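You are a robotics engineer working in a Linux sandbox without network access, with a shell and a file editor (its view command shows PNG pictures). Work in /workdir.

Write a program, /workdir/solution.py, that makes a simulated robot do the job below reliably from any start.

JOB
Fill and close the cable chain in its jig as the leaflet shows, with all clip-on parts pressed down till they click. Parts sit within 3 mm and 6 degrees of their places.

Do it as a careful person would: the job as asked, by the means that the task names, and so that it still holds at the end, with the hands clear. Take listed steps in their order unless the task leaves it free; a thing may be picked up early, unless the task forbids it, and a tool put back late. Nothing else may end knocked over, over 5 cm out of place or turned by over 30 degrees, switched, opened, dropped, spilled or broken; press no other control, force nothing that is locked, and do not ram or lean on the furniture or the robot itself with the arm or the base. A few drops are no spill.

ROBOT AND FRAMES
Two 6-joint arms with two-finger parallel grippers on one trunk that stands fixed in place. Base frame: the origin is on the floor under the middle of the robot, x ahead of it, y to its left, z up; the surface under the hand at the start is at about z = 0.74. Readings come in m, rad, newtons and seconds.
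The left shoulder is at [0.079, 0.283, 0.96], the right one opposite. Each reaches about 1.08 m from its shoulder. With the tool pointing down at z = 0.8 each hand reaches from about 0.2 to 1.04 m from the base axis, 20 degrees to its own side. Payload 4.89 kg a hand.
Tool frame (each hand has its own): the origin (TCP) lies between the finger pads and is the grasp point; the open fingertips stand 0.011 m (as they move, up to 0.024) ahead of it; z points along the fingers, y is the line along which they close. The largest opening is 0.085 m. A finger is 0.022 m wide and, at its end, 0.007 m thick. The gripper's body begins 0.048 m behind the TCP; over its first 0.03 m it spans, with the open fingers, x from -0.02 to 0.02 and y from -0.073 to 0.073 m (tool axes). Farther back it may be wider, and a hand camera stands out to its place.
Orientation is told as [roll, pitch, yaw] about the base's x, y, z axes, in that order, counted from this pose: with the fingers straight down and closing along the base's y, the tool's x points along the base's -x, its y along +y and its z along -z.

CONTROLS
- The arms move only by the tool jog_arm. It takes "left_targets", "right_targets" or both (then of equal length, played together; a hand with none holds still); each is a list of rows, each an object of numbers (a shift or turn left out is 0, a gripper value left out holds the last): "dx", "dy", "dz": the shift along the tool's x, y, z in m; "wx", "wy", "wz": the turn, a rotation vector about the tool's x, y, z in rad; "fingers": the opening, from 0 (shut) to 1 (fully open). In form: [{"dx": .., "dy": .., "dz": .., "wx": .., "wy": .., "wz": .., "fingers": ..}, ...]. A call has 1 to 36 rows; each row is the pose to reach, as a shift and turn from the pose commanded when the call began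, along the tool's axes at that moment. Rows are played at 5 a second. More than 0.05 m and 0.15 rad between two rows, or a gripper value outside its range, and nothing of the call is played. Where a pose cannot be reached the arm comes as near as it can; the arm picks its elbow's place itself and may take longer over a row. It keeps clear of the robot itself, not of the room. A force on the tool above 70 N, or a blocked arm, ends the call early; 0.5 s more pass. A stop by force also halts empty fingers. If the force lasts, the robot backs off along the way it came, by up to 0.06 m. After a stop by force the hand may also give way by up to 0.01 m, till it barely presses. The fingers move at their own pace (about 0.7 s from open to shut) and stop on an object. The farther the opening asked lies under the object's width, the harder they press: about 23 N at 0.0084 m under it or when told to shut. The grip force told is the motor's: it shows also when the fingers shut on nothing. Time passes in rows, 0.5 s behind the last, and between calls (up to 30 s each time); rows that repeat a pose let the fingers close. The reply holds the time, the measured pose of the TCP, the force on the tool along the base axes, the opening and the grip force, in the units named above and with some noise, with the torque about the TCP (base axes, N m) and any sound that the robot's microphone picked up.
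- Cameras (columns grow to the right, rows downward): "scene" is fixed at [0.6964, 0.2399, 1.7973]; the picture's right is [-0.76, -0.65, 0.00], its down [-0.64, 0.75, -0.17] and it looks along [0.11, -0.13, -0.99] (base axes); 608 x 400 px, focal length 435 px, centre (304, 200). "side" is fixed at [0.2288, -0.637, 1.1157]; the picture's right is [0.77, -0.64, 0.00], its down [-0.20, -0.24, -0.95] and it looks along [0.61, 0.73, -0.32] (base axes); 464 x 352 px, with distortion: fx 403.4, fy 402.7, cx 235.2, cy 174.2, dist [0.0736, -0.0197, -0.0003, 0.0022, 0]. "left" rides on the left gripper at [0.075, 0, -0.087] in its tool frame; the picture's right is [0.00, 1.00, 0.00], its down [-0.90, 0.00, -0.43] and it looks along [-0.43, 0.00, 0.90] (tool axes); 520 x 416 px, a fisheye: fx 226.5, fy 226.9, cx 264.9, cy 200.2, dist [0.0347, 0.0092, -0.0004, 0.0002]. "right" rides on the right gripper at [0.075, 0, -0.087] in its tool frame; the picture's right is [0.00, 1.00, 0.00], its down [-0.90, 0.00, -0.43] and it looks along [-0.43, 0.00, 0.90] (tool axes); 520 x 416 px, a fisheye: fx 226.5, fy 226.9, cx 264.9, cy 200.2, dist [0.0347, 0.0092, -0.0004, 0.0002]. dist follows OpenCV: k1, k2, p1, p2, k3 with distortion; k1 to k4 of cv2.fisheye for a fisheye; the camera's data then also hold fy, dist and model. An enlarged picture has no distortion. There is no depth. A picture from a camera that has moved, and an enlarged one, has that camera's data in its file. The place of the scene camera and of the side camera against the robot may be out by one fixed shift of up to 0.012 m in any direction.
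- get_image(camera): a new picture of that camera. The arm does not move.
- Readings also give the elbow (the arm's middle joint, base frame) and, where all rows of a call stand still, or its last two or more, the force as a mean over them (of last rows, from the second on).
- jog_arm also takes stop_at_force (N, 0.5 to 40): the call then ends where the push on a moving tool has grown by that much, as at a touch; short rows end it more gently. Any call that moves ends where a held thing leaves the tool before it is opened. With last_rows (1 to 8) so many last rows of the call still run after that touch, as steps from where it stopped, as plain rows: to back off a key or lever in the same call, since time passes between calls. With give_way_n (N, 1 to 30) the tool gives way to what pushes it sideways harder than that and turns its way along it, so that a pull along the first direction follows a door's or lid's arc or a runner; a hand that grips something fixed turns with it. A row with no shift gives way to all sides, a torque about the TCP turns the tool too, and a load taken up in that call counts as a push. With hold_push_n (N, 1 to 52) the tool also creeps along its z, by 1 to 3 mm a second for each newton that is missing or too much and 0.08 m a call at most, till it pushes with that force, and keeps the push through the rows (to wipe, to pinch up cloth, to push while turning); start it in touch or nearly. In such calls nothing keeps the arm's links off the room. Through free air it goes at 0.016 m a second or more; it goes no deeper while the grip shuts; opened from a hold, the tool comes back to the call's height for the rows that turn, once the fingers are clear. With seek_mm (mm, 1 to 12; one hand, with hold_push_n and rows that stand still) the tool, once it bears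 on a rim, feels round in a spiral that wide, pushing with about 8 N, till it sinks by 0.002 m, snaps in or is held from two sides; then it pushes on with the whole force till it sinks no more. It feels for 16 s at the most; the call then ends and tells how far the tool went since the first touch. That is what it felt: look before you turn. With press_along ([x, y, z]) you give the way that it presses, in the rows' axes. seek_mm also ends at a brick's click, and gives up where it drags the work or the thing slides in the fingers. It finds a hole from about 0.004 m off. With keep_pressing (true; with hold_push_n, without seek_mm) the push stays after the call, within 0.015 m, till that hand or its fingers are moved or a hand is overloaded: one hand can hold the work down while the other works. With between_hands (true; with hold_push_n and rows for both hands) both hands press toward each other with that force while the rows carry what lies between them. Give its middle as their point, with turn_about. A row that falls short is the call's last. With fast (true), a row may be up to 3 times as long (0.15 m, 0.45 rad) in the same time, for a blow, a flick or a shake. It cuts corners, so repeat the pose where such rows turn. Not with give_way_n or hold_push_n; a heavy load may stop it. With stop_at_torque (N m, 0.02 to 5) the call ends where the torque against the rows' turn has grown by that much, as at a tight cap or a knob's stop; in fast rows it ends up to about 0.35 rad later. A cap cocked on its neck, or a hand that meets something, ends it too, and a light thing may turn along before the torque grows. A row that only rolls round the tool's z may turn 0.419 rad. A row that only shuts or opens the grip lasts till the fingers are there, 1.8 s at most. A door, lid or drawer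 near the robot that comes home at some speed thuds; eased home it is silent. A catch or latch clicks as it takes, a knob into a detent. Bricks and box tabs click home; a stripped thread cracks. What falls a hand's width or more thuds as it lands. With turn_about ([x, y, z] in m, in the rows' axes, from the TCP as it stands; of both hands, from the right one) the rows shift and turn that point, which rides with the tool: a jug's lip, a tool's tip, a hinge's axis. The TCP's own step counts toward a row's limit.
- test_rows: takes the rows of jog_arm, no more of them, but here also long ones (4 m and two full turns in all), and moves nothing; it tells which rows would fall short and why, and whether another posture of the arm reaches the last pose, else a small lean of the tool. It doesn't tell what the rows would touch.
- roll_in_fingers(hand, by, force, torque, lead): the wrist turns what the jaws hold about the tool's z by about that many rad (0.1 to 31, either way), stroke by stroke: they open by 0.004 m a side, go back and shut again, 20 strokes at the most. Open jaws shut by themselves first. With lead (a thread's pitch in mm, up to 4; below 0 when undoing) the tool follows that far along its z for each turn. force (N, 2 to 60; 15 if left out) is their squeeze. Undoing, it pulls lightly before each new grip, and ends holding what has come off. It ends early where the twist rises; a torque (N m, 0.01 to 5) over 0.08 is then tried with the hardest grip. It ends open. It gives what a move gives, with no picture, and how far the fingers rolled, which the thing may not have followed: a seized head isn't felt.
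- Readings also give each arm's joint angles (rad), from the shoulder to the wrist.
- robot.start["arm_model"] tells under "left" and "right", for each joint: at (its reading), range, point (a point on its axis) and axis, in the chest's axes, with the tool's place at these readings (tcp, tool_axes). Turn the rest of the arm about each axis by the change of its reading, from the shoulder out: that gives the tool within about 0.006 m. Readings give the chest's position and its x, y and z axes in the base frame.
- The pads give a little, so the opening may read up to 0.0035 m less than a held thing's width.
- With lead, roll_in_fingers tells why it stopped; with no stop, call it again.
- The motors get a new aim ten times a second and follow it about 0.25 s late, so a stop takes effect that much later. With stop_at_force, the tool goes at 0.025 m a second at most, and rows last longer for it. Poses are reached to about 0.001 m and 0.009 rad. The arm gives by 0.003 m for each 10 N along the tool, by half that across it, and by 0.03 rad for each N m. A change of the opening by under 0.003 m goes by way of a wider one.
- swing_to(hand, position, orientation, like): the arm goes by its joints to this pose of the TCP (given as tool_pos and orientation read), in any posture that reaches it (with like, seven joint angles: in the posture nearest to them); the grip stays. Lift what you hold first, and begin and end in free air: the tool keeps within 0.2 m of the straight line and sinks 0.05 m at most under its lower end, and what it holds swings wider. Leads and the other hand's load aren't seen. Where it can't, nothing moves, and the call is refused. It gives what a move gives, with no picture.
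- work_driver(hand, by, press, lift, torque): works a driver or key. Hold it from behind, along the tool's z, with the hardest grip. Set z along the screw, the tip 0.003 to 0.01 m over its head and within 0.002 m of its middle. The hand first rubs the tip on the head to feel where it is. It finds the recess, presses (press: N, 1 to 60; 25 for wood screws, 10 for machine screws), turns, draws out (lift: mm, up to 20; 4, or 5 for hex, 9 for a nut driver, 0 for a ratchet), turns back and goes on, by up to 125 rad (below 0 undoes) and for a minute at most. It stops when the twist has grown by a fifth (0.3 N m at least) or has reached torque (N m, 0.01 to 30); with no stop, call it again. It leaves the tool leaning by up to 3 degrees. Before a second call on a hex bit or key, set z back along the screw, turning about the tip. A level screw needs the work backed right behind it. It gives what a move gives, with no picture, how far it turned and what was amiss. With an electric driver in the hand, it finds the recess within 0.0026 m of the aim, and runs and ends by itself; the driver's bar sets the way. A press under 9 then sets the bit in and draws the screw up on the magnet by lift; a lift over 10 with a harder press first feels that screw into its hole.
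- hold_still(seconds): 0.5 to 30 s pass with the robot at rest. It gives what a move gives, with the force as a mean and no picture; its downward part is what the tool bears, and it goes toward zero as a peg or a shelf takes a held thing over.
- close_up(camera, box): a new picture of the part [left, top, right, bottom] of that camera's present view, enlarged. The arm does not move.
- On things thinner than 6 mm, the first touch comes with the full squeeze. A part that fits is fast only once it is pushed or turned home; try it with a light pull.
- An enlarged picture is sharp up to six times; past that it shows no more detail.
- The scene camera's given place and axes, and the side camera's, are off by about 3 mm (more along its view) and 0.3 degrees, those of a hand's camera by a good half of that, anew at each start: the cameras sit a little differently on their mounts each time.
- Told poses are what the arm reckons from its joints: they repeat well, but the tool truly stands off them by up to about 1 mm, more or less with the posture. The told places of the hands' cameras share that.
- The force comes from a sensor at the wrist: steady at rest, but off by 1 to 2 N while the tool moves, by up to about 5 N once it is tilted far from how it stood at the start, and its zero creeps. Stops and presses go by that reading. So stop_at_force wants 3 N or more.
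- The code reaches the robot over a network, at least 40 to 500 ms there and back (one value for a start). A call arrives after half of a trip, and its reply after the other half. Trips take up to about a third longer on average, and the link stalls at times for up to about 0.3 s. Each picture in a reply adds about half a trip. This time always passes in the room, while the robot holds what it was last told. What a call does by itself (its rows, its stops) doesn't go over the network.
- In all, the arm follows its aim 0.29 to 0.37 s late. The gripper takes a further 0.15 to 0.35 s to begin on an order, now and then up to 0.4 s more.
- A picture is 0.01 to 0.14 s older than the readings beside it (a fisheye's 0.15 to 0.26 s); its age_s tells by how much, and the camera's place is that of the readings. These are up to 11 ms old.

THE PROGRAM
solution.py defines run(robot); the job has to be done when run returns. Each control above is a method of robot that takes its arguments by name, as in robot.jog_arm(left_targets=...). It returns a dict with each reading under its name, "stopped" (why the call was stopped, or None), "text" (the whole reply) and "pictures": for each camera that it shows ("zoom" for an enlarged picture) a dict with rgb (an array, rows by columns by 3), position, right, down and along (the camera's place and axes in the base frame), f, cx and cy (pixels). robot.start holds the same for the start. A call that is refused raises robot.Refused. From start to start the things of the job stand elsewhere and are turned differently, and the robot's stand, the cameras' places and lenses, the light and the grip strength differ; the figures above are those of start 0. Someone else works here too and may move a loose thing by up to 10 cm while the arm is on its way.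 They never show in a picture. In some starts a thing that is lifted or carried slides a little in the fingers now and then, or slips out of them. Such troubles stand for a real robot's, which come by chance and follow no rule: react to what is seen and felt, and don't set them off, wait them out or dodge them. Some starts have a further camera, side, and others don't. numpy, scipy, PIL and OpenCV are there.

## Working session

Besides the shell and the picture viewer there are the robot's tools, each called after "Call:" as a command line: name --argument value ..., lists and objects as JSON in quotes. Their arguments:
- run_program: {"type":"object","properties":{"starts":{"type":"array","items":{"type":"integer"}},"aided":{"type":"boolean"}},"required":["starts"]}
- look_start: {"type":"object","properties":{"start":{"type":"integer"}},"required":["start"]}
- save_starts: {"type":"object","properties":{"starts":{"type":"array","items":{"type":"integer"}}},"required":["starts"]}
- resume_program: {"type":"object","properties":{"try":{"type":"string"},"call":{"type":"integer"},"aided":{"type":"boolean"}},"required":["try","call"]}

Start 0 reads:
t: 0.0
left_tool_pos: [0.5842, 0.3567, 1.0321]
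left_orientation: [0.0, 0.0, 0.0]
left_ft_force: [0.0, 0.0, 0.0]
left_moment: [0.0, 0.0, 0.0]
left_width: 0.0851
left_finger_force: 0.1
left_joint angles: [-0.136, 0.08, 0.0, 1.773, 1.854, 1.571, -0.136]
left_elbow: [0.0951, 0.4179, 1.3841]
right_tool_pos: [0.5971, -0.1877, 1.0584]
right_orientation: [0.0, 0.0, 0.0]
right_ft_force: [0.0, 0.0, 0.0]
right_moment: [0.0, 0.0, 0.0]
right_width: 0.0851
right_finger_force: 0.0
right_joint angles: [0.178, 0.202, 0.0, 1.564, 1.766, 1.571, 0.178]
right_elbow: [0.143, -0.398, 1.376]
chest position: [0.0, -0.0, 0.96]
chest axes: [[1.0, -0.0002, 0.0], [0.0002, 1.0, 0.0], [0.0, 0.0, 1.0]]
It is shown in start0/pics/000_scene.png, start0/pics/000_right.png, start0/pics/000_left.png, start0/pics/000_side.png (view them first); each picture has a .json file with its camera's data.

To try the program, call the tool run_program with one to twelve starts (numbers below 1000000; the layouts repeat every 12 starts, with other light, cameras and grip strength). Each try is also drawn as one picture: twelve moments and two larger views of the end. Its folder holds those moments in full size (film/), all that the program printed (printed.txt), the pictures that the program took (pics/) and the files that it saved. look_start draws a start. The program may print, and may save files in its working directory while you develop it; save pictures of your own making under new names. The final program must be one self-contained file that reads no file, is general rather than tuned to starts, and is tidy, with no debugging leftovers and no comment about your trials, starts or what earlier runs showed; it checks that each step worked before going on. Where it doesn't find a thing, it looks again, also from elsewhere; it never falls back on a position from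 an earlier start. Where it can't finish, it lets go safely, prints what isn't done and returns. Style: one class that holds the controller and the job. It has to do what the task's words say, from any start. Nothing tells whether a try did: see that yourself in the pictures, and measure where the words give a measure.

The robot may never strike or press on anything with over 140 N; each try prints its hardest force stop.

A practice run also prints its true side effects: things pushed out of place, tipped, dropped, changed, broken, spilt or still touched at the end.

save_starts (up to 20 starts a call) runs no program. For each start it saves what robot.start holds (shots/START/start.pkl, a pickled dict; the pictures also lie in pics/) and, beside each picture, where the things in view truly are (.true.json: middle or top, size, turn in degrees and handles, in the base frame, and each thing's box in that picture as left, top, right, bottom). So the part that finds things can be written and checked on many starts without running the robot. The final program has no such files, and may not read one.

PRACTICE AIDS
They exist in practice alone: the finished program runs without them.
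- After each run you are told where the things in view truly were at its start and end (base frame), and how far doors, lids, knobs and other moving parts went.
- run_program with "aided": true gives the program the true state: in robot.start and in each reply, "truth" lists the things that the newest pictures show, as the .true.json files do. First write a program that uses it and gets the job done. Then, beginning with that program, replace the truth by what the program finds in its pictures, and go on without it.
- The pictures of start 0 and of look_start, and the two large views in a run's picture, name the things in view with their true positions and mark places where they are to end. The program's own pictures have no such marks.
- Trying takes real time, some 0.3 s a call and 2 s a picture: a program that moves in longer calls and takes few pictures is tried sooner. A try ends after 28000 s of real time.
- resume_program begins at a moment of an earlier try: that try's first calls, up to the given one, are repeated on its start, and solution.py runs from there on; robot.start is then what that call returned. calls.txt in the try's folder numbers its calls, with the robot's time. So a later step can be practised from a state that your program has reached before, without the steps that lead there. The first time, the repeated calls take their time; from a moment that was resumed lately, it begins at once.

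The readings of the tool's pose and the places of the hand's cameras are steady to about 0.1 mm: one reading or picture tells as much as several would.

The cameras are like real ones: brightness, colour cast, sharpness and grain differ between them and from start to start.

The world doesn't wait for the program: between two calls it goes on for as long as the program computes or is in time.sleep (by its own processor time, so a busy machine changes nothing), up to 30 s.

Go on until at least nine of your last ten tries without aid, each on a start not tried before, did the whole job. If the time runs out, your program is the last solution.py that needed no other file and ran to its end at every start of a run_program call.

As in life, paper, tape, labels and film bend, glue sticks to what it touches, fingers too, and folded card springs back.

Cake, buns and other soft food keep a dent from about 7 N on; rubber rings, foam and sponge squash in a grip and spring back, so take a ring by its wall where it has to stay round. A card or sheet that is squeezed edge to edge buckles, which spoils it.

```bash
cd /workdir; ls -laR . | head -50; cat start0/pics/*.json
```

```text
.:
total 16
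drwxr-xr-x  4 agent agent 4096 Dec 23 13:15 .
drwxr-xr-x 22 root  root  4096 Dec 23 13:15 ..
drwxr-xr-x  2 agent agent 4096 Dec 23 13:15 pics
drwxr-xr-x  3 agent agent 4096 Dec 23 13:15 start0

./pics:
total 8
drwxr-xr-x 2 agent agent 4096 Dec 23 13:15 .
drwxr-xr-x 4 agent agent 4096 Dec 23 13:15 ..

./start0:
total 12
drwxr-xr-x 3 agent agent 4096 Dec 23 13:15 .
drwxr-xr-x 4 agent agent 4096 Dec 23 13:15 ..
drwxr-xr-x 2 agent agent 4096 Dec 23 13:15 pics

./start0/pics:
total 1336
drwxr-xr-x 2 agent agent   4096 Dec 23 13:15 .
drwxr-xr-x 3 agent agent   4096 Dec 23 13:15 ..
-rw-r--r-- 1 agent agent    270 Jan  1  1970 000_left.json
-rw-r--r-- 1 agent agent 341552 Jan  1  1970 000_left.png
-rw-r--r-- 1 agent agent    272 Jan  1  1970 000_right.json
-rw-r--r-- 1 agent agent 348804 Jan  1  1970 000_right.png
-rw-r--r-- 1 agent agent    199 Jan  1  1970 000_scene.json
-rw-r--r-- 1 agent agent 350838 Jan  1  1970 000_scene.png
-rw-r--r-- 1 agent agent    277 Jan  1  1970 000_side.json
-rw-r--r-- 1 agent agent 293662 Jan  1  1970 000_side.png
{"position": [0.509, 0.3564, 1.1188], "right": [0.0018, 1.0, 0.0014], "down": [0.9026, -0.0022, 0.4305], "along": [0.4305, 0.0005, -0.9026], "f": 226.5, "cx": 264.9, "cy": 200.2, "fy": 226.9, "dist": [0.0347, 0.0092, -0.0004, 0.0002], "model": "fisheye", "age_s": 0.248}{"position": [0.5217, -0.1882, 1.1453], "right": [0.0025, 1.0, 0.0014], "down": [0.9027, -0.0028, 0.4303], "along": [0.4303, 0.0002, -0.9027], "f": 226.5, "cx": 264.9, "cy": 200.2, "fy": 226.9, "dist": [0.0347, 0.0092, -0.0004, 0.0002], "model": "fisheye", "age_s": 0.181}{"position": [0.6964, 0.2399, 1.7973], "right": [-0.7578, -0.6525, 0.0], "down": [-0.6427, 0.7465, -0.1721], "along": [0.1123, -0.1304, -0.9851], "f": 435.4, "cx": 304.0, "cy": 200.0, "age_s": 0.039}{"position":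 [0.2288, -0.637, 1.1157], "right": [0.7674, -0.6412, 0.0], "down": [-0.2042, -0.2444, -0.9479], "along": [0.6078, 0.7274, -0.3185], "f": 403.4, "cx": 235.2, "cy": 174.2, "fy": 402.7, "dist": [0.0736, -0.0197, -0.0003, 0.0022, 0], "model": "radial", "age_s": 0.046}
```

View /workdir/start0/pics/000_scene.png

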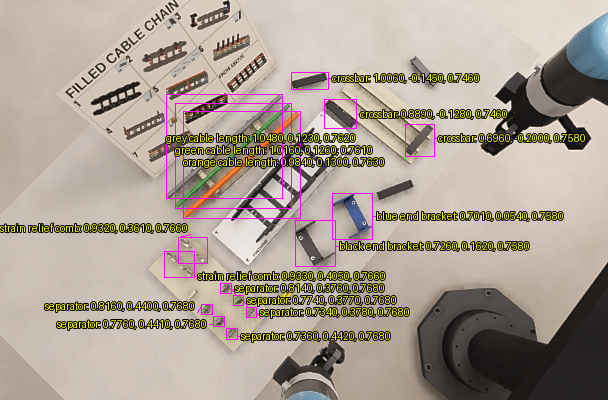

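View /workdir/start0/pics/000_right.png

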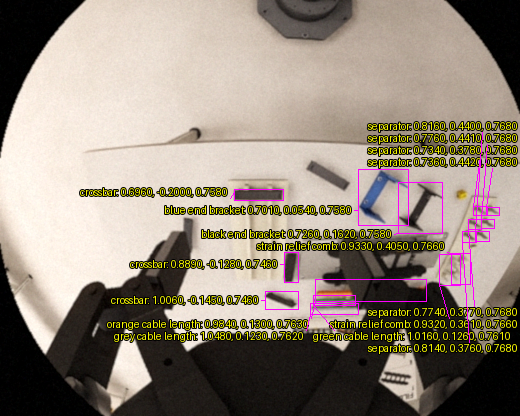

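View /workdir/start0/pics/000_left.png

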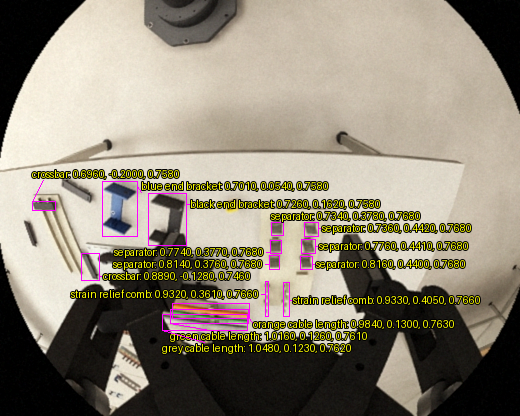

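View /workdir/start0/pics/000_side.png

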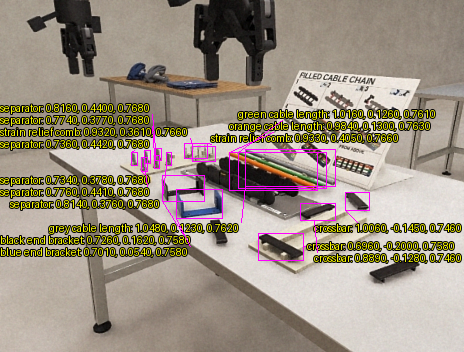

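Call:
save_starts --starts '[0,1,2,3,4,5,6,7,8,9,10,11]'

```text
shots/0: start.pkl, pics/000_scene.true.json, pics/000_right.true.json, pics/000_left.true.json, pics/000_side.true.json
shots/1: start.pkl, pics/000_scene.true.json, pics/000_right.true.json, pics/000_left.true.json, pics/000_side.true.json
shots/2: start.pkl, pics/000_scene.true.json, pics/000_right.true.json, pics/000_left.true.json, pics/000_side.true.json
shots/3: start.pkl, pics/000_scene.true.json, pics/000_right.true.json, pics/000_left.true.json, pics/000_side.true.json
shots/4: start.pkl, pics/000_scene.true.json, pics/000_right.true.json, pics/000_left.true.json, pics/000_side.true.json
shots/5: start.pkl, pics/000_scene.true.json, pics/000_right.true.json, pics/000_left.true.json, pics/000_side.true.json
shots/6: start.pkl, pics/000_scene.true.json, pics/000_right.true.json, pics/000_left.true.json, pics/000_side.true.json
shots/7: start.pkl, pics/000_scene.true.json, pics/000_right.true.json, pics/000_left.true.json, pics/000_side.true.json
shots/8: start.pkl, pics/000_scene.true.json, pics/000_right.true.json, pics/000_left.true.json, pics/000_side.true.json
shots/9: start.pkl, pics/000_scene.true.json, pics/000_right.true.json, pics/000_left.true.json, pics/000_side.true.json
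shots/10: start.pkl, pics/000_scene.true.json, pics/000_right.true.json, pics/000_left.true.json, pics/000_side.true.json
shots/11: start.pkl, pics/000_scene.true.json, pics/000_right.true.json, pics/000_left.true.json, pics/000_side.true.json
```

```bash
cd /workdir; ls -R shots | head -40; nproc; free -g; python3 -c "import cv2,scipy,numpy;print(cv2.__version__,scipy.__version__,numpy.__version__)"; pip list 2>/dev/null
```

```text
shots:
0
1
10
11
2
3
4
5
6
7
8
9

shots/0:
pics
start.pkl

shots/0/pics:
000_left.json
000_left.png
000_left.true.json
000_right.json
000_right.png
000_right.true.json
000_scene.json
000_scene.png
000_scene.true.json
000_side.json
000_side.png
000_side.true.json

shots/1:
pics
start.pkl

shots/1/pics:
000_left.json
000_left.png
000_left.true.json
2
               total        used        free      shared  buff/cache   available
Mem:               3           0           3           0           0           3
Swap:              0           0           0
4.12.0 1.16.1 2.3.5
```

```bash
cd /workdir; cat shots/0/pics/000_scene.true.json; echo; python3 -c "
import pickle
d=pickle.load(open('shots/0/start.pkl','rb'))
for k,v in d.items():
    if k=='pictures':
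        for c,p in v.items(): print(c,{a:(b if a!='rgb' else b.shape) for a,b in p.items()})
    else: print(k,repr(v))
"; python3 --version; which gcc g++ cc
```

```text
{"time_s": 0.0, "things": [{"name": "strain relief comb", "centre": [0.933, 0.405, 0.766], "size": [0.005, 0.082, 0.036], "yaw": -91.0, "tilt": 0, "foot_top_z": [0.748, 0.784], "box": [164, 251, 194, 277]}, {"name": "strain relief comb", "centre": [0.932, 0.361, 0.766], "size": [0.005, 0.082, 0.036], "yaw": -91.0, "tilt": 0, "foot_top_z": [0.748, 0.784], "box": [178, 237, 207, 263]}, {"name": "orange cable length", "centre": [0.984, 0.13, 0.763], "size": [0.372, 0.014, 0.014], "yaw": -96.0, "tilt": 0, "foot_top_z": [0.756, 0.77], "box": [183, 111, 300, 218]}, {"name": "green cable length", "centre": [1.016, 0.126, 0.761], "size": [0.372, 0.01, 0.01], "yaw": -96.0, "tilt": 0, "foot_top_z": [0.756, 0.766], "box": [175, 103, 291, 208]}, {"name": "grey cable length", "centre": [1.048, 0.123, 0.762], "size": [0.372, 0.012, 0.012], "yaw": -96.0, "tilt": 0, "foot_top_z": [0.756, 0.768], "box": [166, 94, 282, 198]}, {"name": "separator", "centre": [0.736, 0.442, 0.768], "size": [0.022, 0.008, 0.035], "yaw": -91.0, "tilt": 0, "foot_top_z": [0.75, 0.785], "box": [226, 328, 237, 339]}, {"name": "separator", "centre": [0.734, 0.378, 0.768], "size": [0.022, 0.008, 0.035], "yaw": -91.0, "tilt": 0, "foot_top_z": [0.75, 0.785], "box": [246, 307, 256, 317]}, {"name": "separator", "centre": [0.776, 0.441, 0.768], "size": [0.022, 0.008, 0.035], "yaw": -91.0, "tilt": 0, "foot_top_z": [0.75, 0.785], "box": [213, 316, 224, 326]}, {"name": "separator", "centre": [0.774, 0.377, 0.768], "size": [0.022, 0.008, 0.035], "yaw": -91.0, "tilt": 0, "foot_top_z": [0.75, 0.785], "box": [233, 295, 243, 305]}, {"name": "separator", "centre":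 [0.816, 0.44, 0.768], "size": [0.022, 0.008, 0.035], "yaw": -91.0, "tilt": 0, "foot_top_z": [0.75, 0.785], "box": [201, 304, 212, 314]}, {"name": "separator", "centre": [0.814, 0.376, 0.768], "size": [0.022, 0.008, 0.035], "yaw": -91.0, "tilt": 0, "foot_top_z": [0.75, 0.785], "box": [220, 283, 231, 293]}, {"name": "black end bracket", "centre": [0.726, 0.162, 0.758], "size": [0.056, 0.091, 0.037], "yaw": -108.0, "tilt": 0, "foot_top_z": [0.74, 0.777], "box": [295, 220, 335, 266]}, {"name": "blue end bracket", "centre": [0.701, 0.054, 0.758], "size": [0.056, 0.091, 0.037], "yaw": -113.0, "tilt": 0, "foot_top_z": [0.74, 0.777], "box": [332, 193, 372, 239]}, {"name": "crossbar", "centre": [0.696, -0.2, 0.758], "size": [0.02, 0.091, 0.012], "yaw": 0.0, "tilt": 0, "foot_top_z": [0.752, 0.764], "box": [405, 124, 434, 156]}, {"name": "crossbar", "centre": [1.006, -0.145, 0.746], "size": [0.02, 0.091, 0.012], "yaw": 146.0, "tilt": 0, "foot_top_z": [0.74, 0.752], "box": [291, 72, 328, 89]}, {"name": "crossbar", "centre": [0.889, -0.128, 0.746], "size": [0.02, 0.091, 0.012], "yaw": 88.0, "tilt": 0, "foot_top_z": [0.74, 0.752], "box": [324, 99, 356, 128]}]}
stopped None
text 't: 0.0\nleft_tool_pos: [0.5842, 0.3567, 1.0321]\nleft_orientation: [0.0, 0.0, 0.0]\nleft_ft_force: [0.0, 0.0, 0.0]\nleft_moment: [0.0, 0.0, 0.0]\nleft_width: 0.0851\nleft_finger_force: 0.1\nleft_joint angles: [-0.136, 0.08, 0.0, 1.773, 1.854, 1.571, -0.136]\nleft_elbow: [0.0951, 0.4179, 1.3841]\nright_tool_pos: [0.5971, -0.1877, 1.0584]\nright_orientation: [0.0, 0.0, 0.0]\nright_ft_force: [0.0, 0.0, 0.0]\nright_moment: [0.0, 0.0, 0.0]\nright_width: 0.0851\nright_finger_force: 0.0\nright_joint angles: [0.178, 0.202, 0.0, 1.564, 1.766, 1.571, 0.178]\nright_elbow: [0.143, -0.398, 1.376]\nchest position: [0.0, -0.0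, 0.96]\nchest axes: [[1.0, -0.0002, 0.0], [0.0002, 1.0, 0.0], [0.0, 0.0, 1.0]]'
t 0.0
left_tool_pos [0.5842, 0.3567, 1.0321]
left_orientation [0.0, 0.0, 0.0]
left_ft_force [0.0, 0.0, 0.0]
left_moment [0.0, 0.0, 0.0]
left_width 0.0851
left_finger_force 0.1
left_joint angles [-0.136, 0.08, 0.0, 1.773, 1.854, 1.571, -0.136]
left_elbow [0.0951, 0.4179, 1.3841]
right_tool_pos [0.5971, -0.1877, 1.0584]
right_orientation [0.0, 0.0, 0.0]
right_ft_force [0.0, 0.0, 0.0]
right_moment [0.0, 0.0, 0.0]
right_width 0.0851
right_finger_force 0.0
right_joint angles [0.178, 0.202, 0.0, 1.564, 1.766, 1.571, 0.178]
right_elbow [0.143, -0.398, 1.376]
chest position [0.0, -0.0, 0.96]
chest axes [[1.0, -0.0002, 0.0], [0.0002, 1.0, 0.0], [0.0, 0.0, 1.0]]
scene {'position': array([0.6964, 0.2399, 1.7973]), 'right': array([-0.7578, -0.6525,  0.    ]), 'down': array([-0.6427,  0.7465, -0.1721]), 'along': array([ 0.1123, -0.1304, -0.9851]), 'f': 435.4, 'cx': 304.0, 'cy': 200.0, 'age_s': 0.039, 'rgb': (400, 608, 3)}
right {'position': array([ 0.5217, -0.1882,  1.1453]), 'right': array([0.0025, 1.    , 0.0014]), 'down': array([ 0.9027, -0.0028,  0.4303]), 'along': array([ 4.303e-01,  2.000e-04, -9.027e-01]), 'f': 226.5, 'cx': 264.9, 'cy': 200.2, 'fy': 226.9, 'dist': array([ 0.0347,  0.0092, -0.0004,  0.0002]), 'model': 'fisheye', 'age_s': 0.181, 'rgb': (416, 520, 3)}
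left {'position': array([0.509 , 0.3564, 1.1188]), 'right': array([0.0018, 1.    , 0.0014]), 'down': array([ 0.9026, -0.0022,  0.4305]), 'along': array([ 4.305e-01,  5.000e-04, -9.026e-01]), 'f': 226.5, 'cx': 264.9, 'cy': 200.2, 'fy': 226.9, 'dist': array([ 0.0347,  0.0092, -0.0004,  0.0002]), 'model': 'fisheye', 'age_s': 0.248, 'rgb': (416, 520, 3)}
side {'position': array([ 0.2288, -0.637 ,  1.1157]), 'right': array([ 0.7674, -0.6412,  0.    ]), 'down': array([-0.2042, -0.2444, -0.9479]), 'along': array([ 0.6078,  0.7274, -0.3185]), 'f': 403.4, 'cx': 235.2, 'cy': 174.2, 'fy': 402.7, 'dist': array([ 0.0736, -0.0197, -0.0003,  0.0022,  0.    ]), 'model': 'radial', 'age_s': 0.046, 'rgb': (352, 464, 3)}
arm_model {'left': {'at': [-0.13614, 0.08046, 0.0, 1.77325, 1.85406, 1.5708, -0.13648], 'range': [[-2.96706, 2.96706], [-1.65806, 1.95477], [0.0, 0.0], [0.03491, 2.86234], [-1.15192, 4.76475], [-2.96706, 2.96706], [-3.05433, 3.05433]], 'point': [[0.06, 0.42, 0.0], [0.0787, 0.2833, 0.0], [0.0787, 0.2833, 0.0], [0.0948, 0.4177, 0.4236], [0.4677, 0.4688, 0.3141], [0.485, 0.343, 0.3141], [0.5841, 0.3566, 0.2142]], 'axis': [[0.0, 0.0, -1.0], [-0.1358, 0.9907, 0.0], [0.0, 0.0, 0.0], [-0.1358, 0.9907, 0.0], [0.1358, -0.9907, 0.0], [0.9907, 0.1358, 0.0002], [-0.0002, -0.0001, 1.0]], 'slides': [False, False, False, False, False, False, False], 'tcp': [0.5841, 0.3566, 0.0721], 'tool_axes': [[-1.0, 0.0002, -0.0002], [0.0002, 1.0, 0.0001], [0.0002, 0.0001, -1.0]]}, 'right': {'at': [0.1775, 0.20176, 0.0, 1.56451, 1.76627, 1.57062, 0.17767], 'range': [[-2.96706, 2.96706], [-1.65806, 1.95477], [0.0, 0.0], [0.03491, 2.86234], [-1.15192, 4.76475], [-2.96706, 2.96706], [-3.05433, 3.05433]], 'point': [[0.06, -0.42, 0.0], [0.0356, -0.2842, 0.0], [0.0356, -0.2842, 0.0], [0.1426, -0.3981, 0.4164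], [0.5211, -0.3302, 0.3402], [0.4987, -0.2052, 0.3402], [0.5971, -0.1875, 0.2402]], 'axis': [[0.0, 0.0, 1.0], [-0.1765, 0.9843, 0.0], [0.0, 0.0, 0.0], [-0.1765, 0.9843, 0.0], [0.1765, -0.9843, 0.0], [-0.9843, -0.1765, 0.0], [0.0, 0.0001, -1.0]], 'slides': [False, False, False, False, False, False, False], 'tcp': [0.5971, -0.1875, 0.0982], 'tool_axes': [[-1.0, 0.0003, 0.0], [0.0003, 1.0, 0.0001], [0.0, 0.0001, -1.0]]}}
Python 3.13.15which: no gcc in (/usr/local/sbin:/usr/local/bin:/usr/sbin:/usr/bin:/sbin:/bin)
which: no g++ in (/usr/local/sbin:/usr/local/bin:/usr/sbin:/usr/bin:/sbin:/bin)
which: no cc in (/usr/local/sbin:/usr/local/bin:/usr/sbin:/usr/bin:/sbin:/bin)
```

```bash
cd /workdir; python3 -c "
from PIL import Image
ims=[Image.open(f'shots/{i}/pics/000_scene.png') for i in range(12)]
print([i.size for i in ims])
for k in range(2):
  W=max(i.size[0] for i in ims);H=max(i.size[1] for i in ims)
  o=Image.new('RGB',(W*3,H*2))
  for i in range(6): o.paste(ims[k*6+i],((i%3)*W,(i//3)*H))
  o.save(f'pics/m{k}.png')
"
```

```text
[(608, 400), (608, 400), (608, 400), (608, 400), (608, 400), (608, 400), (608, 400), (608, 400), (608, 400), (608, 400), (608, 400), (608, 400)]
```

View /workdir/pics/m0.png

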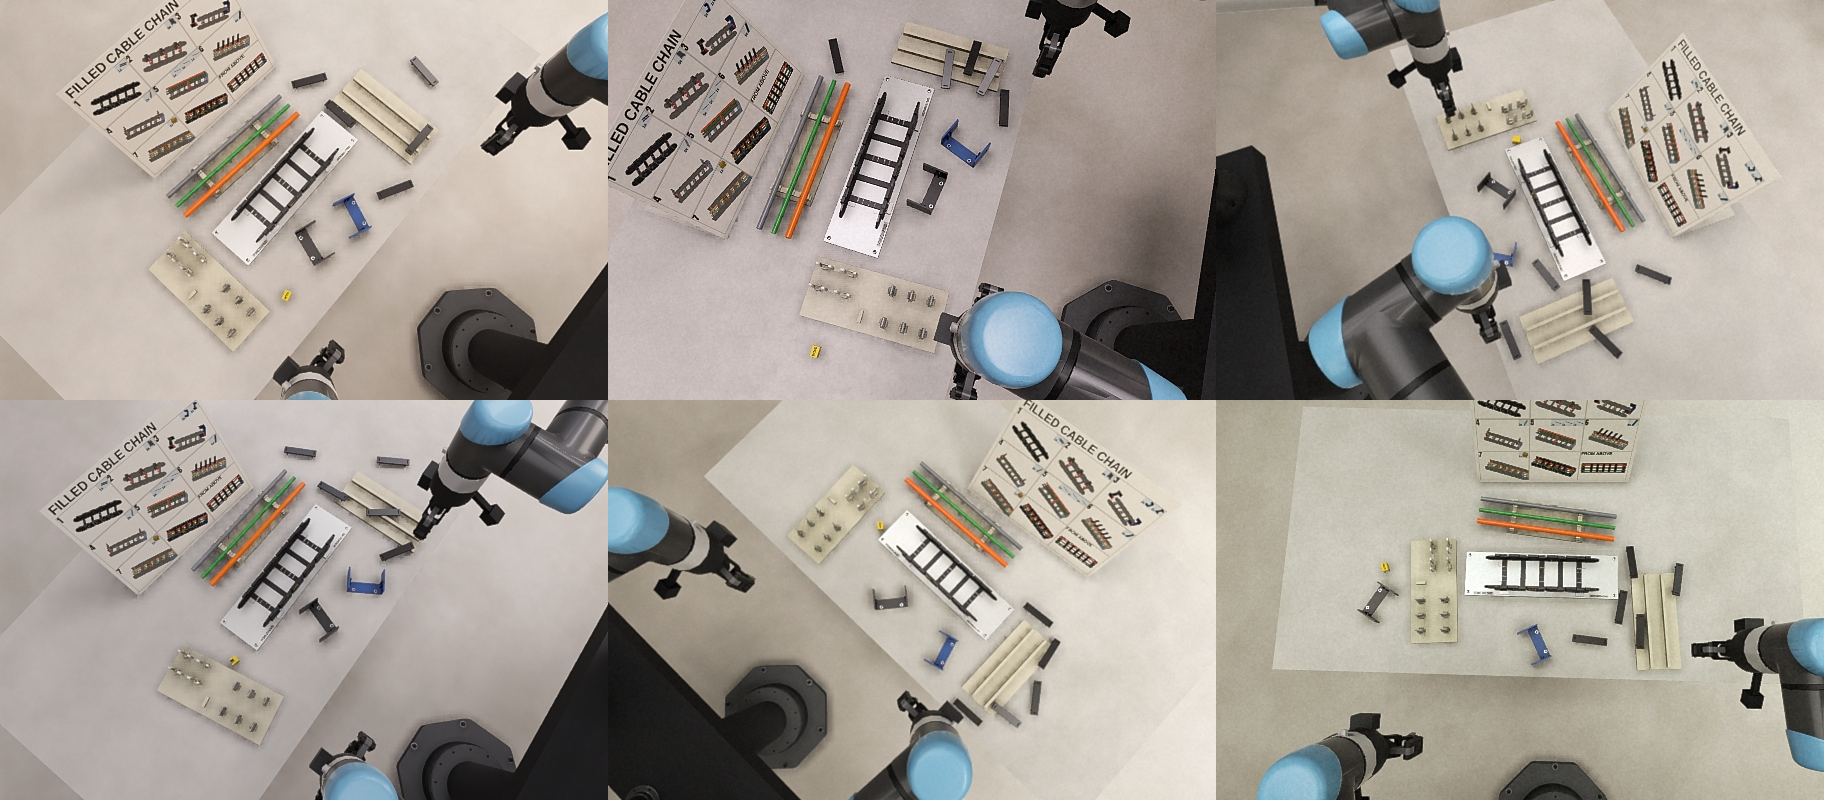

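View /workdir/pics/m1.png

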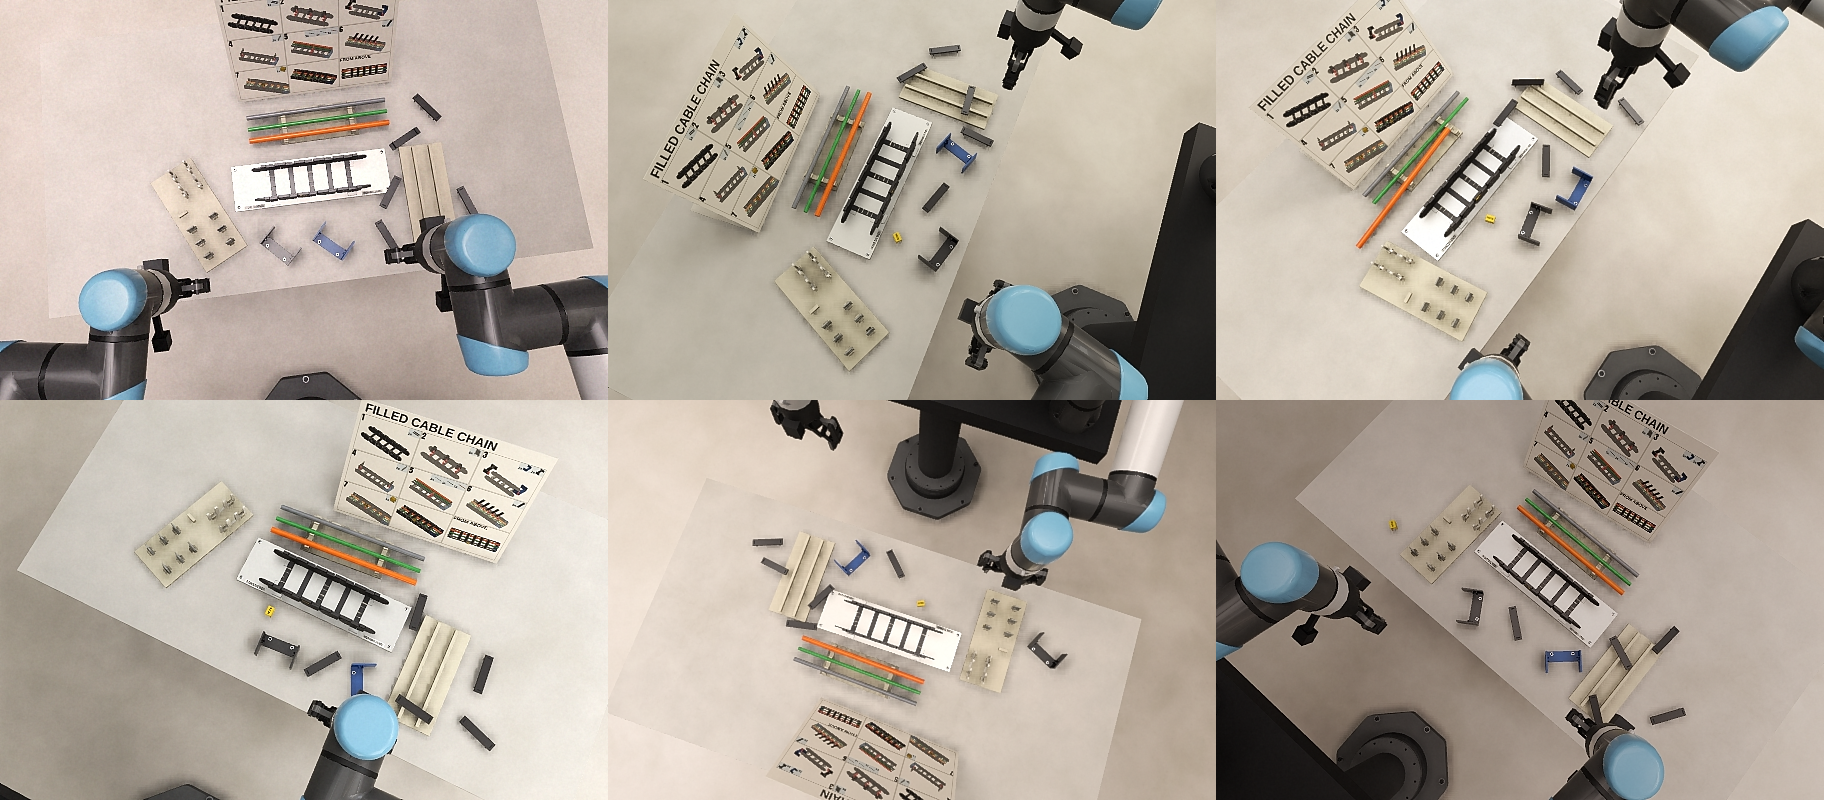

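```bash
cd /workdir; cat > solution.py <<'EOF'
import numpy as np, os, pickle, time
from PIL import Image
def run(robot):
    print(os.getcwd(), os.listdir('.'))
    try: print(os.listdir('/workdir'))
    except Exception as e: print(e)
    print([a for a in dir(robot) if not a.startswith('_')])
    print(robot.start.get('truth'))
    def cu(cam, box, name):
        r = robot.close_up(camera=cam, box=box)
        p = r['pictures']['zoom']
        print(name, {k:(v if k!='rgb' else v.shape) for k,v in p.items()}, r['t'] if 't' in r else None, list(r.keys()))
        print(r['text'])
    cu('scene',[55,0,285,180],'a')
    cu('side',[270,60,420,200],'b')
    cu('scene',[205,105,365,270],'c')
    cu('scene',[140,225,300,355],'d')
    cu('scene',[285,50,445,175],'e')
    cu('scene',[285,170,420,270],'f')
    cu('side',[110,130,270,240],'g')
    cu('side',[240,140,430,300],'h')
EOF
```

```text
(no output)
```

Call:
run_program --starts '[0]' --aided true

```text
start 0: the program ran to its end; ended at 1 s after 8 calls; force stops 0; side effects: none; picture: runs/002_start0/film.png
truly, at the start (base frame, m): strain relief comb middle [0.933, 0.405, 0.766], turned -91.0 degrees; strain relief comb middle [0.932, 0.361, 0.766], turned -91.0 degrees; orange cable length middle [0.984, 0.13, 0.763], turned -96.0 degrees; green cable length middle [1.016, 0.126, 0.761], turned -96.0 degrees; grey cable length middle [1.048, 0.123, 0.762], turned -96.0 degrees; separator middle [0.736, 0.442, 0.768], turned -91.0 degrees; separator middle [0.734, 0.378, 0.768], turned -91.0 degrees; separator middle [0.776, 0.441, 0.768], turned -91.0 degrees; separator middle [0.774, 0.377, 0.768], turned -91.0 degrees; separator middle [0.816, 0.44, 0.768], turned -91.0 degrees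; separator middle [0.814, 0.376, 0.768], turned -91.0 degrees; black end bracket middle [0.726, 0.162, 0.758], turned -108.0 degrees; blue end bracket middle [0.701, 0.054, 0.758], turned -113.0 degrees; crossbar middle [0.696, -0.2, 0.758], turned 0.0 degrees; crossbar middle [1.006, -0.145, 0.746], turned 146.0 degrees; crossbar middle [0.889, -0.128, 0.746], turned 88.0 degrees
truly, at the end (base frame, m): strain relief comb middle [0.933, 0.405, 0.766], turned -91.0 degrees; strain relief comb middle [0.932, 0.361, 0.766], turned -91.0 degrees; orange cable length middle [0.984, 0.13, 0.763], turned -96.0 degrees; green cable length middle [1.016, 0.126, 0.761], turned -96.0 degrees; grey cable length middle [1.048, 0.123, 0.762], turned -96.0 degrees; separator middle [0.736, 0.442, 0.768], turned -91.0 degrees; separator middle [0.734, 0.378, 0.768], turned -91.0 degrees; separator middle [0.776, 0.441, 0.768], turned -91.0 degrees; separator middle [0.774, 0.377, 0.768], turned -91.0 degrees; separator middle [0.816, 0.44, 0.768], turned -91.0 degrees; separator middle [0.814, 0.376, 0.768], turned -91.0 degrees; black end bracket middle [0.726, 0.162, 0.758], turned -108.0 degrees; blue end bracket middle [0.701, 0.054, 0.758], turned -113.0 degrees; crossbar middle [0.696, -0.2, 0.758], turned 0.0 degrees; crossbar middle [1.006, -0.145, 0.746], turned 146.0 degrees; crossbar middle [0.889, -0.128, 0.746], turned 88.0 degrees
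as an f, cx and cy of its own', 'truth', 'pictures']
2.54 times; it has an f, cx and cy of its own
c {'position': array([0.6964, 0.2399, 1.7973]), 'right': array([-0.7578, -0.6525,  0.    ]), 'down': array([-0.6427,  0.7465, -0.1721]), 'along': array([ 0.1123, -0.1304, -0.9851]), 'f': 1055.5, 'cx': 350.1, 'cy': 230.3, 'age_s': 0.055, 'rgb': (400, 608, 3)} None ['stopped', 'text', '2.42 times; it has an f, cx and cy of its own', 'truth', 'pictures']
2.42 times; it has an f, cx and cy of its own
d {'position': array([0.6964, 0.2399, 1.7973]), 'right': array([-0.7578, -0.6525,  0.    ]), 'down': array([-0.6427,  0.7465, -0.1721]), 'along': array([ 0.1123, -0.1304, -0.9851]), 'f': 1339.7, 'cx': 562.5, 'cy': -76.9, 'age_s': 0.028, 'rgb': (400, 608, 3)} None ['stopped', 'text', '3.08 times; it has an f, cx and cy of its own', 'truth', 'pictures']
3.08 times; it has an f, cx and cy of its own
e {'position': array([0.6964, 0.2399, 1.7973]), 'right': array([-0.7578, -0.6525,  0.    ]), 'down': array([-0.6427,  0.7465, -0.1721]), 'along': array([ 0.1123, -0.1304, -0.9851]), 'f': 1393.3, 'cx': 108.8, 'cy': 480.0, 'age_s': 0.034, 'rgb': (400, 608, 3)} None ['stopped', 'text', '3.20 times; it has an f, cx and cy of its own', 'truth', 'pictures']
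3.20 times; it has an f, cx and cy of its own
f {'position': array([0.6964, 0.2399, 1.7973]), 'right': array([-0.7578, -0.6525,  0.    ]), 'down': array([-0.6427,  0.7465, -0.1721]), 'along': array([ 0.1123, -0.1304, -0.9851]), 'f': 1741.6, 'cx': 110.0, 'cy': 120.0, 'age_s': 0.04, 'rgb': (400, 608, 3)} None ['stopped', 'text', '4.00 times; it has an f, cx and cy of its own', 'truth', 'pictures']
4.00 times; it has an f, cx and cy of its own
g {'position': array([ 0.2288, -0.637 ,  1.1157]), 'right': array([ 0.7674, -0.6412,  0.    ]), 'down': array([-0.2042, -0.2444, -0.9479]), 'along': array([ 0.6078,  0.7274, -0.3185]), 'f': 1174.7, 'cx': 362.6, 'cy': 145.8, 'age_s': 0.054, 'rgb': (354, 464, 3)} None ['stopped', 'text', '2.91 times; it has an f, cx and cy of its own', 'truth', 'pictures']
2.91 times; it has an f, cx and cy of its own
h {'position': array([ 0.2288, -0.637 ,  1.1157]), 'right': array([ 0.7674, -0.6412,  0.    ]), 'down': array([-0.2042, -0.2444, -0.9479]), 'along': array([ 0.6078,  0.7274, -0.3185]), 'f': 896.9, 'cx': 14.2, 'cy': 75.9, 'age_s': 0.05, 'rgb': (354, 464, 3)} None ['stopped', 'text', '2.22 times; it has an f, cx and cy of its own', 'truth', 'pictures']
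2.22 times; it has an f, cx and cy of its own
```

```bash
cd /workdir; ls -R runs; head -c 6000 runs/002_start0/printed.txt; cat runs/002_start0/calls.txt
```

```text
runs:
002_start0

runs/002_start0:
calls.txt
film
film.png
pics
printed.txt
solution.py

runs/002_start0/film:
00_0s.png
01_0s.png
02_0s.png
03_0s.png
04_0s.png
05_0s.png
06_1s.png
07_1s.png
08_1s.png
09_1s.png
10_1s.png
11_1s.png

runs/002_start0/pics:
000_left.json
000_left.png
000_right.json
000_right.png
000_scene.json
000_scene.png
000_side.json
000_side.png
001_zoom.json
001_zoom.png
002_zoom.json
002_zoom.png
003_zoom.json
003_zoom.png
004_zoom.json
004_zoom.png
005_zoom.json
005_zoom.png
006_zoom.json
006_zoom.png
007_zoom.json
007_zoom.png
008_zoom.json
008_zoom.png
/workdir/runs/002_start0 ['.link', 'solution.py', 'printed.txt', 'pics']
['shots', 'solution.py', 'pics', 'start0', 'runs']
['Refused', 'start']
[{'name': 'strain relief comb', 'centre': [0.933, 0.405, 0.766], 'size': [0.005, 0.082, 0.036], 'yaw': -91.0, 'tilt': 0, 'foot_top_z': [0.748, 0.784]}, {'name': 'strain relief comb', 'centre': [0.932, 0.361, 0.766], 'size': [0.005, 0.082, 0.036], 'yaw': -91.0, 'tilt': 0, 'foot_top_z': [0.748, 0.784]}, {'name': 'orange cable length', 'centre': [0.984, 0.13, 0.763], 'size': [0.372, 0.014, 0.014], 'yaw': -96.0, 'tilt': 0, 'foot_top_z': [0.756, 0.77]}, {'name': 'green cable length', 'centre': [1.016, 0.126, 0.761], 'size': [0.372, 0.01, 0.01], 'yaw': -96.0, 'tilt': 0, 'foot_top_z': [0.756, 0.766]}, {'name': 'grey cable length', 'centre': [1.048, 0.123, 0.762], 'size': [0.372, 0.012, 0.012], 'yaw': -96.0, 'tilt': 0, 'foot_top_z': [0.756, 0.768]}, {'name': 'separator', 'centre': [0.736, 0.442, 0.768], 'size': [0.022, 0.008, 0.035], 'yaw': -91.0, 'tilt': 0, 'foot_top_z': [0.75, 0.785]}, {'name': 'separator',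 'centre': [0.734, 0.378, 0.768], 'size': [0.022, 0.008, 0.035], 'yaw': -91.0, 'tilt': 0, 'foot_top_z': [0.75, 0.785]}, {'name': 'separator', 'centre': [0.776, 0.441, 0.768], 'size': [0.022, 0.008, 0.035], 'yaw': -91.0, 'tilt': 0, 'foot_top_z': [0.75, 0.785]}, {'name': 'separator', 'centre': [0.774, 0.377, 0.768], 'size': [0.022, 0.008, 0.035], 'yaw': -91.0, 'tilt': 0, 'foot_top_z': [0.75, 0.785]}, {'name': 'separator', 'centre': [0.816, 0.44, 0.768], 'size': [0.022, 0.008, 0.035], 'yaw': -91.0, 'tilt': 0, 'foot_top_z': [0.75, 0.785]}, {'name': 'separator', 'centre': [0.814, 0.376, 0.768], 'size': [0.022, 0.008, 0.035], 'yaw': -91.0, 'tilt': 0, 'foot_top_z': [0.75, 0.785]}, {'name': 'black end bracket', 'centre': [0.726, 0.162, 0.758], 'size': [0.056, 0.091, 0.037], 'yaw': -108.0, 'tilt': 0, 'foot_top_z': [0.74, 0.777]}, {'name': 'blue end bracket', 'centre': [0.701, 0.054, 0.758], 'size': [0.056, 0.091, 0.037], 'yaw': -113.0, 'tilt': 0, 'foot_top_z': [0.74, 0.777]}, {'name': 'crossbar', 'centre': [0.696, -0.2, 0.758], 'size': [0.02, 0.091, 0.012], 'yaw': 0.0, 'tilt': 0, 'foot_top_z': [0.752, 0.764]}, {'name': 'crossbar', 'centre': [1.006, -0.145, 0.746], 'size': [0.02, 0.091, 0.012], 'yaw': 146.0, 'tilt': 0, 'foot_top_z': [0.74, 0.752]}, {'name': 'crossbar', 'centre': [0.889, -0.128, 0.746], 'size': [0.02, 0.091, 0.012], 'yaw': 88.0, 'tilt': 0, 'foot_top_z': [0.74, 0.752]}]
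a {'position': array([0.6964, 0.2399, 1.7973]), 'right': array([-0.7578, -0.6525,  0.    ]), 'down': array([-0.6427,  0.7465, -0.1721]), 'along': array([ 0.1123, -0.1304, -0.9851]), 'f': 967.5, 'cx': 601.8, 'cy': 444.4, 'age_s': 0.042, 'rgb': (400, 608, 3)} None ['stopped', 'text', '2.22 times; it has an f, cx and cy of its own', 'truth', 'pictures']
2.22 times; it has an f, cx and cy of its own
b {'position': array([ 0.2288, -0.637 ,  1.1157]), 'right': array([ 0.7674, -0.6412,  0.    ]), 'down': array([-0.2042, -0.2444, -0.9479]), 'along': array([ 0.6078,  0.7274, -0.3185]), 'f': 1025.6, 'cx': -42.9, 'cy': 288.7, 'age_s': 0.055, 'rgb': (354, 464, 3)} None ['stopped', 'text', '2.54 times; it has an f, cx and cy of its own', 'truth', 'pictures']
2.54 times; it has an f, cx and cy of its own
c {'position': array([0.6964, 0.2399, 1.7973]), 'right': array([-0.7578, -0.6525,  0.    ]), 'down': array([-0.6427,  0.7465, -0.1721]), 'along': array([ 0.1123, -0.1304, -0.9851]), 'f': 1055.5, 'cx': 350.1, 'cy': 230.3, 'age_s': 0.055, 'rgb': (400, 608, 3)} None ['stopped', 'text', '2.42 times; it has an f, cx and cy of its own', 'truth', 'pictures']
2.42 times; it has an f, cx and cy of its own
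d {'position': array([0.6964, 0.2399, 1.7973]), 'right': array([-0.7578, -0.6525,  0.    ]), 'down': array([-0.6427,  0.7465, -0.1721]), 'along': array([ 0.1123, -0.1304, -0.9851]), 'f': 1339.7, 'cx': 562.5, 'cy': -76.9, 'age_s': 0.028, 'rgb': (400, 608, 3)} None ['stopped', 'text', '3.08 times; it has an f, cx and cy of its own', 'truth', 'pictures']
3.08 times; it has an f, cx and cy of its own
e {'position': array([0.6964, 0.2399, 1.7973]), 'right': array([-0.7578, -0.6525,  0.    ]), 'down': array([-0.6427,  0.7465, -0.1721]), 'along': array([ 0.1123, -0.1304, -0.9851]), 'f': 1393.3, 'cx': 108.8, 'cy': 480.0, 'age_s': 0.034, 'rgb': (400, 608, 3)} None ['stopped', 'text', '3.20 times; it has an f, cx and cy of its own', 'truth', 'pictures']
3.20 times; it has an f, cx and cy of its own
f {'position': array([0.6964, 0.2399, 1.7973]), 'right': array([-0.7578, -0.6525,  0.    ]), 'down': array([-0.6427,  0.7465, -0.1721]), 'along': array([ 0.1123, -0.1304, -0.9851]), 'f': 1741.6, 'cx': 110.0, 'cy': 120.0, 'age_s': 0.04, 'rgb': (400, 608, 3)} None ['stopped', 'text', '4.00 times; it has an f, cx and cy of its own', 'truth', 'pictures']
4.00 times; it has an f, cx and cy of its own
g {'position': array([ 0.2288, -0.637 ,  1.1157]), 'right': array([ 0.7674, -0.6412,  0.    ]), 'down': array([-0.2042, -0.2444, -0.9479]), 'along': array([ 0.6078,  0.7274, -0.3185]), 'f': 1174.7, 'cx': 362.6, 'cy': 145.8, 'age_s': 0.054, 'rgb': (354, 464, 3)} None ['stopped', 'text', '2.91 times; it has an f, cx and cy of its own', 'truth', 'pictures']
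2.91 times; it has an f, cx and cy of its own
h {'position': array([ 0.2288, -0.637 ,  1.1157]), 'right': array([ 0.7674, -0.6412,  0.    ]), 'down': array([-0.2042, -0.2444, -0.9479]), 'along': array([ 0.6078,  0.7274, -0.3185]), 'f': 896.9, 'cx': 14.2, 'cy': 75.9, 'age_s': 0.05, 'rgb': (354, 464, 3)} None ['stopped', 'text', '2.22 times; it has an f, cx and cy of its own', 'truth', 'pictures']
2.22 times; it has an f, cx and cy of its own
1 0.1 s close_up
2 0.2 s close_up
3 0.3 s close_up
4 0.5 s close_up
5 0.6 s close_up
6 0.8 s close_up
7 0.9 s close_up
8 1.0 s close_up
```

View /workdir/runs/002_start0/film.png

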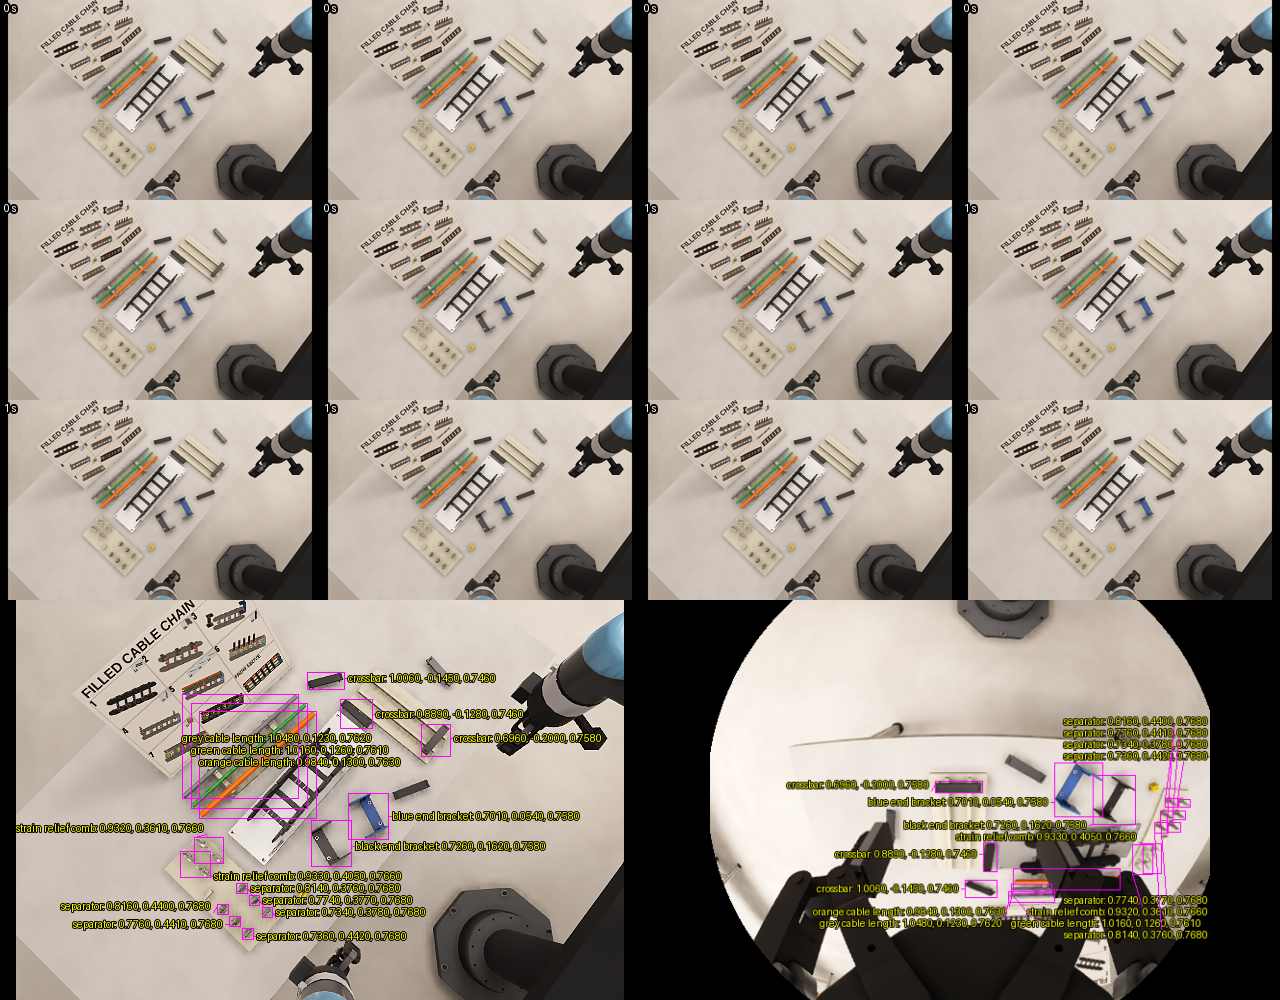

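```bash
cd /workdir; cat > mont.py <<'EOF'
import sys
from PIL import Image
def mont(files,out,cols=3,scale=1.0):
    ims=[Image.open(f).convert('RGB') if isinstance(f,str) else Image.fromarray(f) for f in files]
    ims=[i.resize((int(i.size[0]*scale),int(i.size[1]*scale)),Image.LANCZOS) for i in ims]
    W=max(i.size[0] for i in ims);H=max(i.size[1] for i in ims)
    rows=(len(ims)+cols-1)//cols
    o=Image.new('RGB',(W*min(cols,len(ims)),H*rows))
    for k,i in enumerate(ims): o.paste(i,((k%cols)*W,(k//cols)*H))
    o.save(out)
if __name__=='__main__':
    mont(sys.argv[4:],sys.argv[1],int(sys.argv[2]),float(sys.argv[3]))
EOF
python3 mont.py pics/a.png 3 1 runs/002_start0/pics/00[134567]_zoom.png
```

```text
(no output)
```

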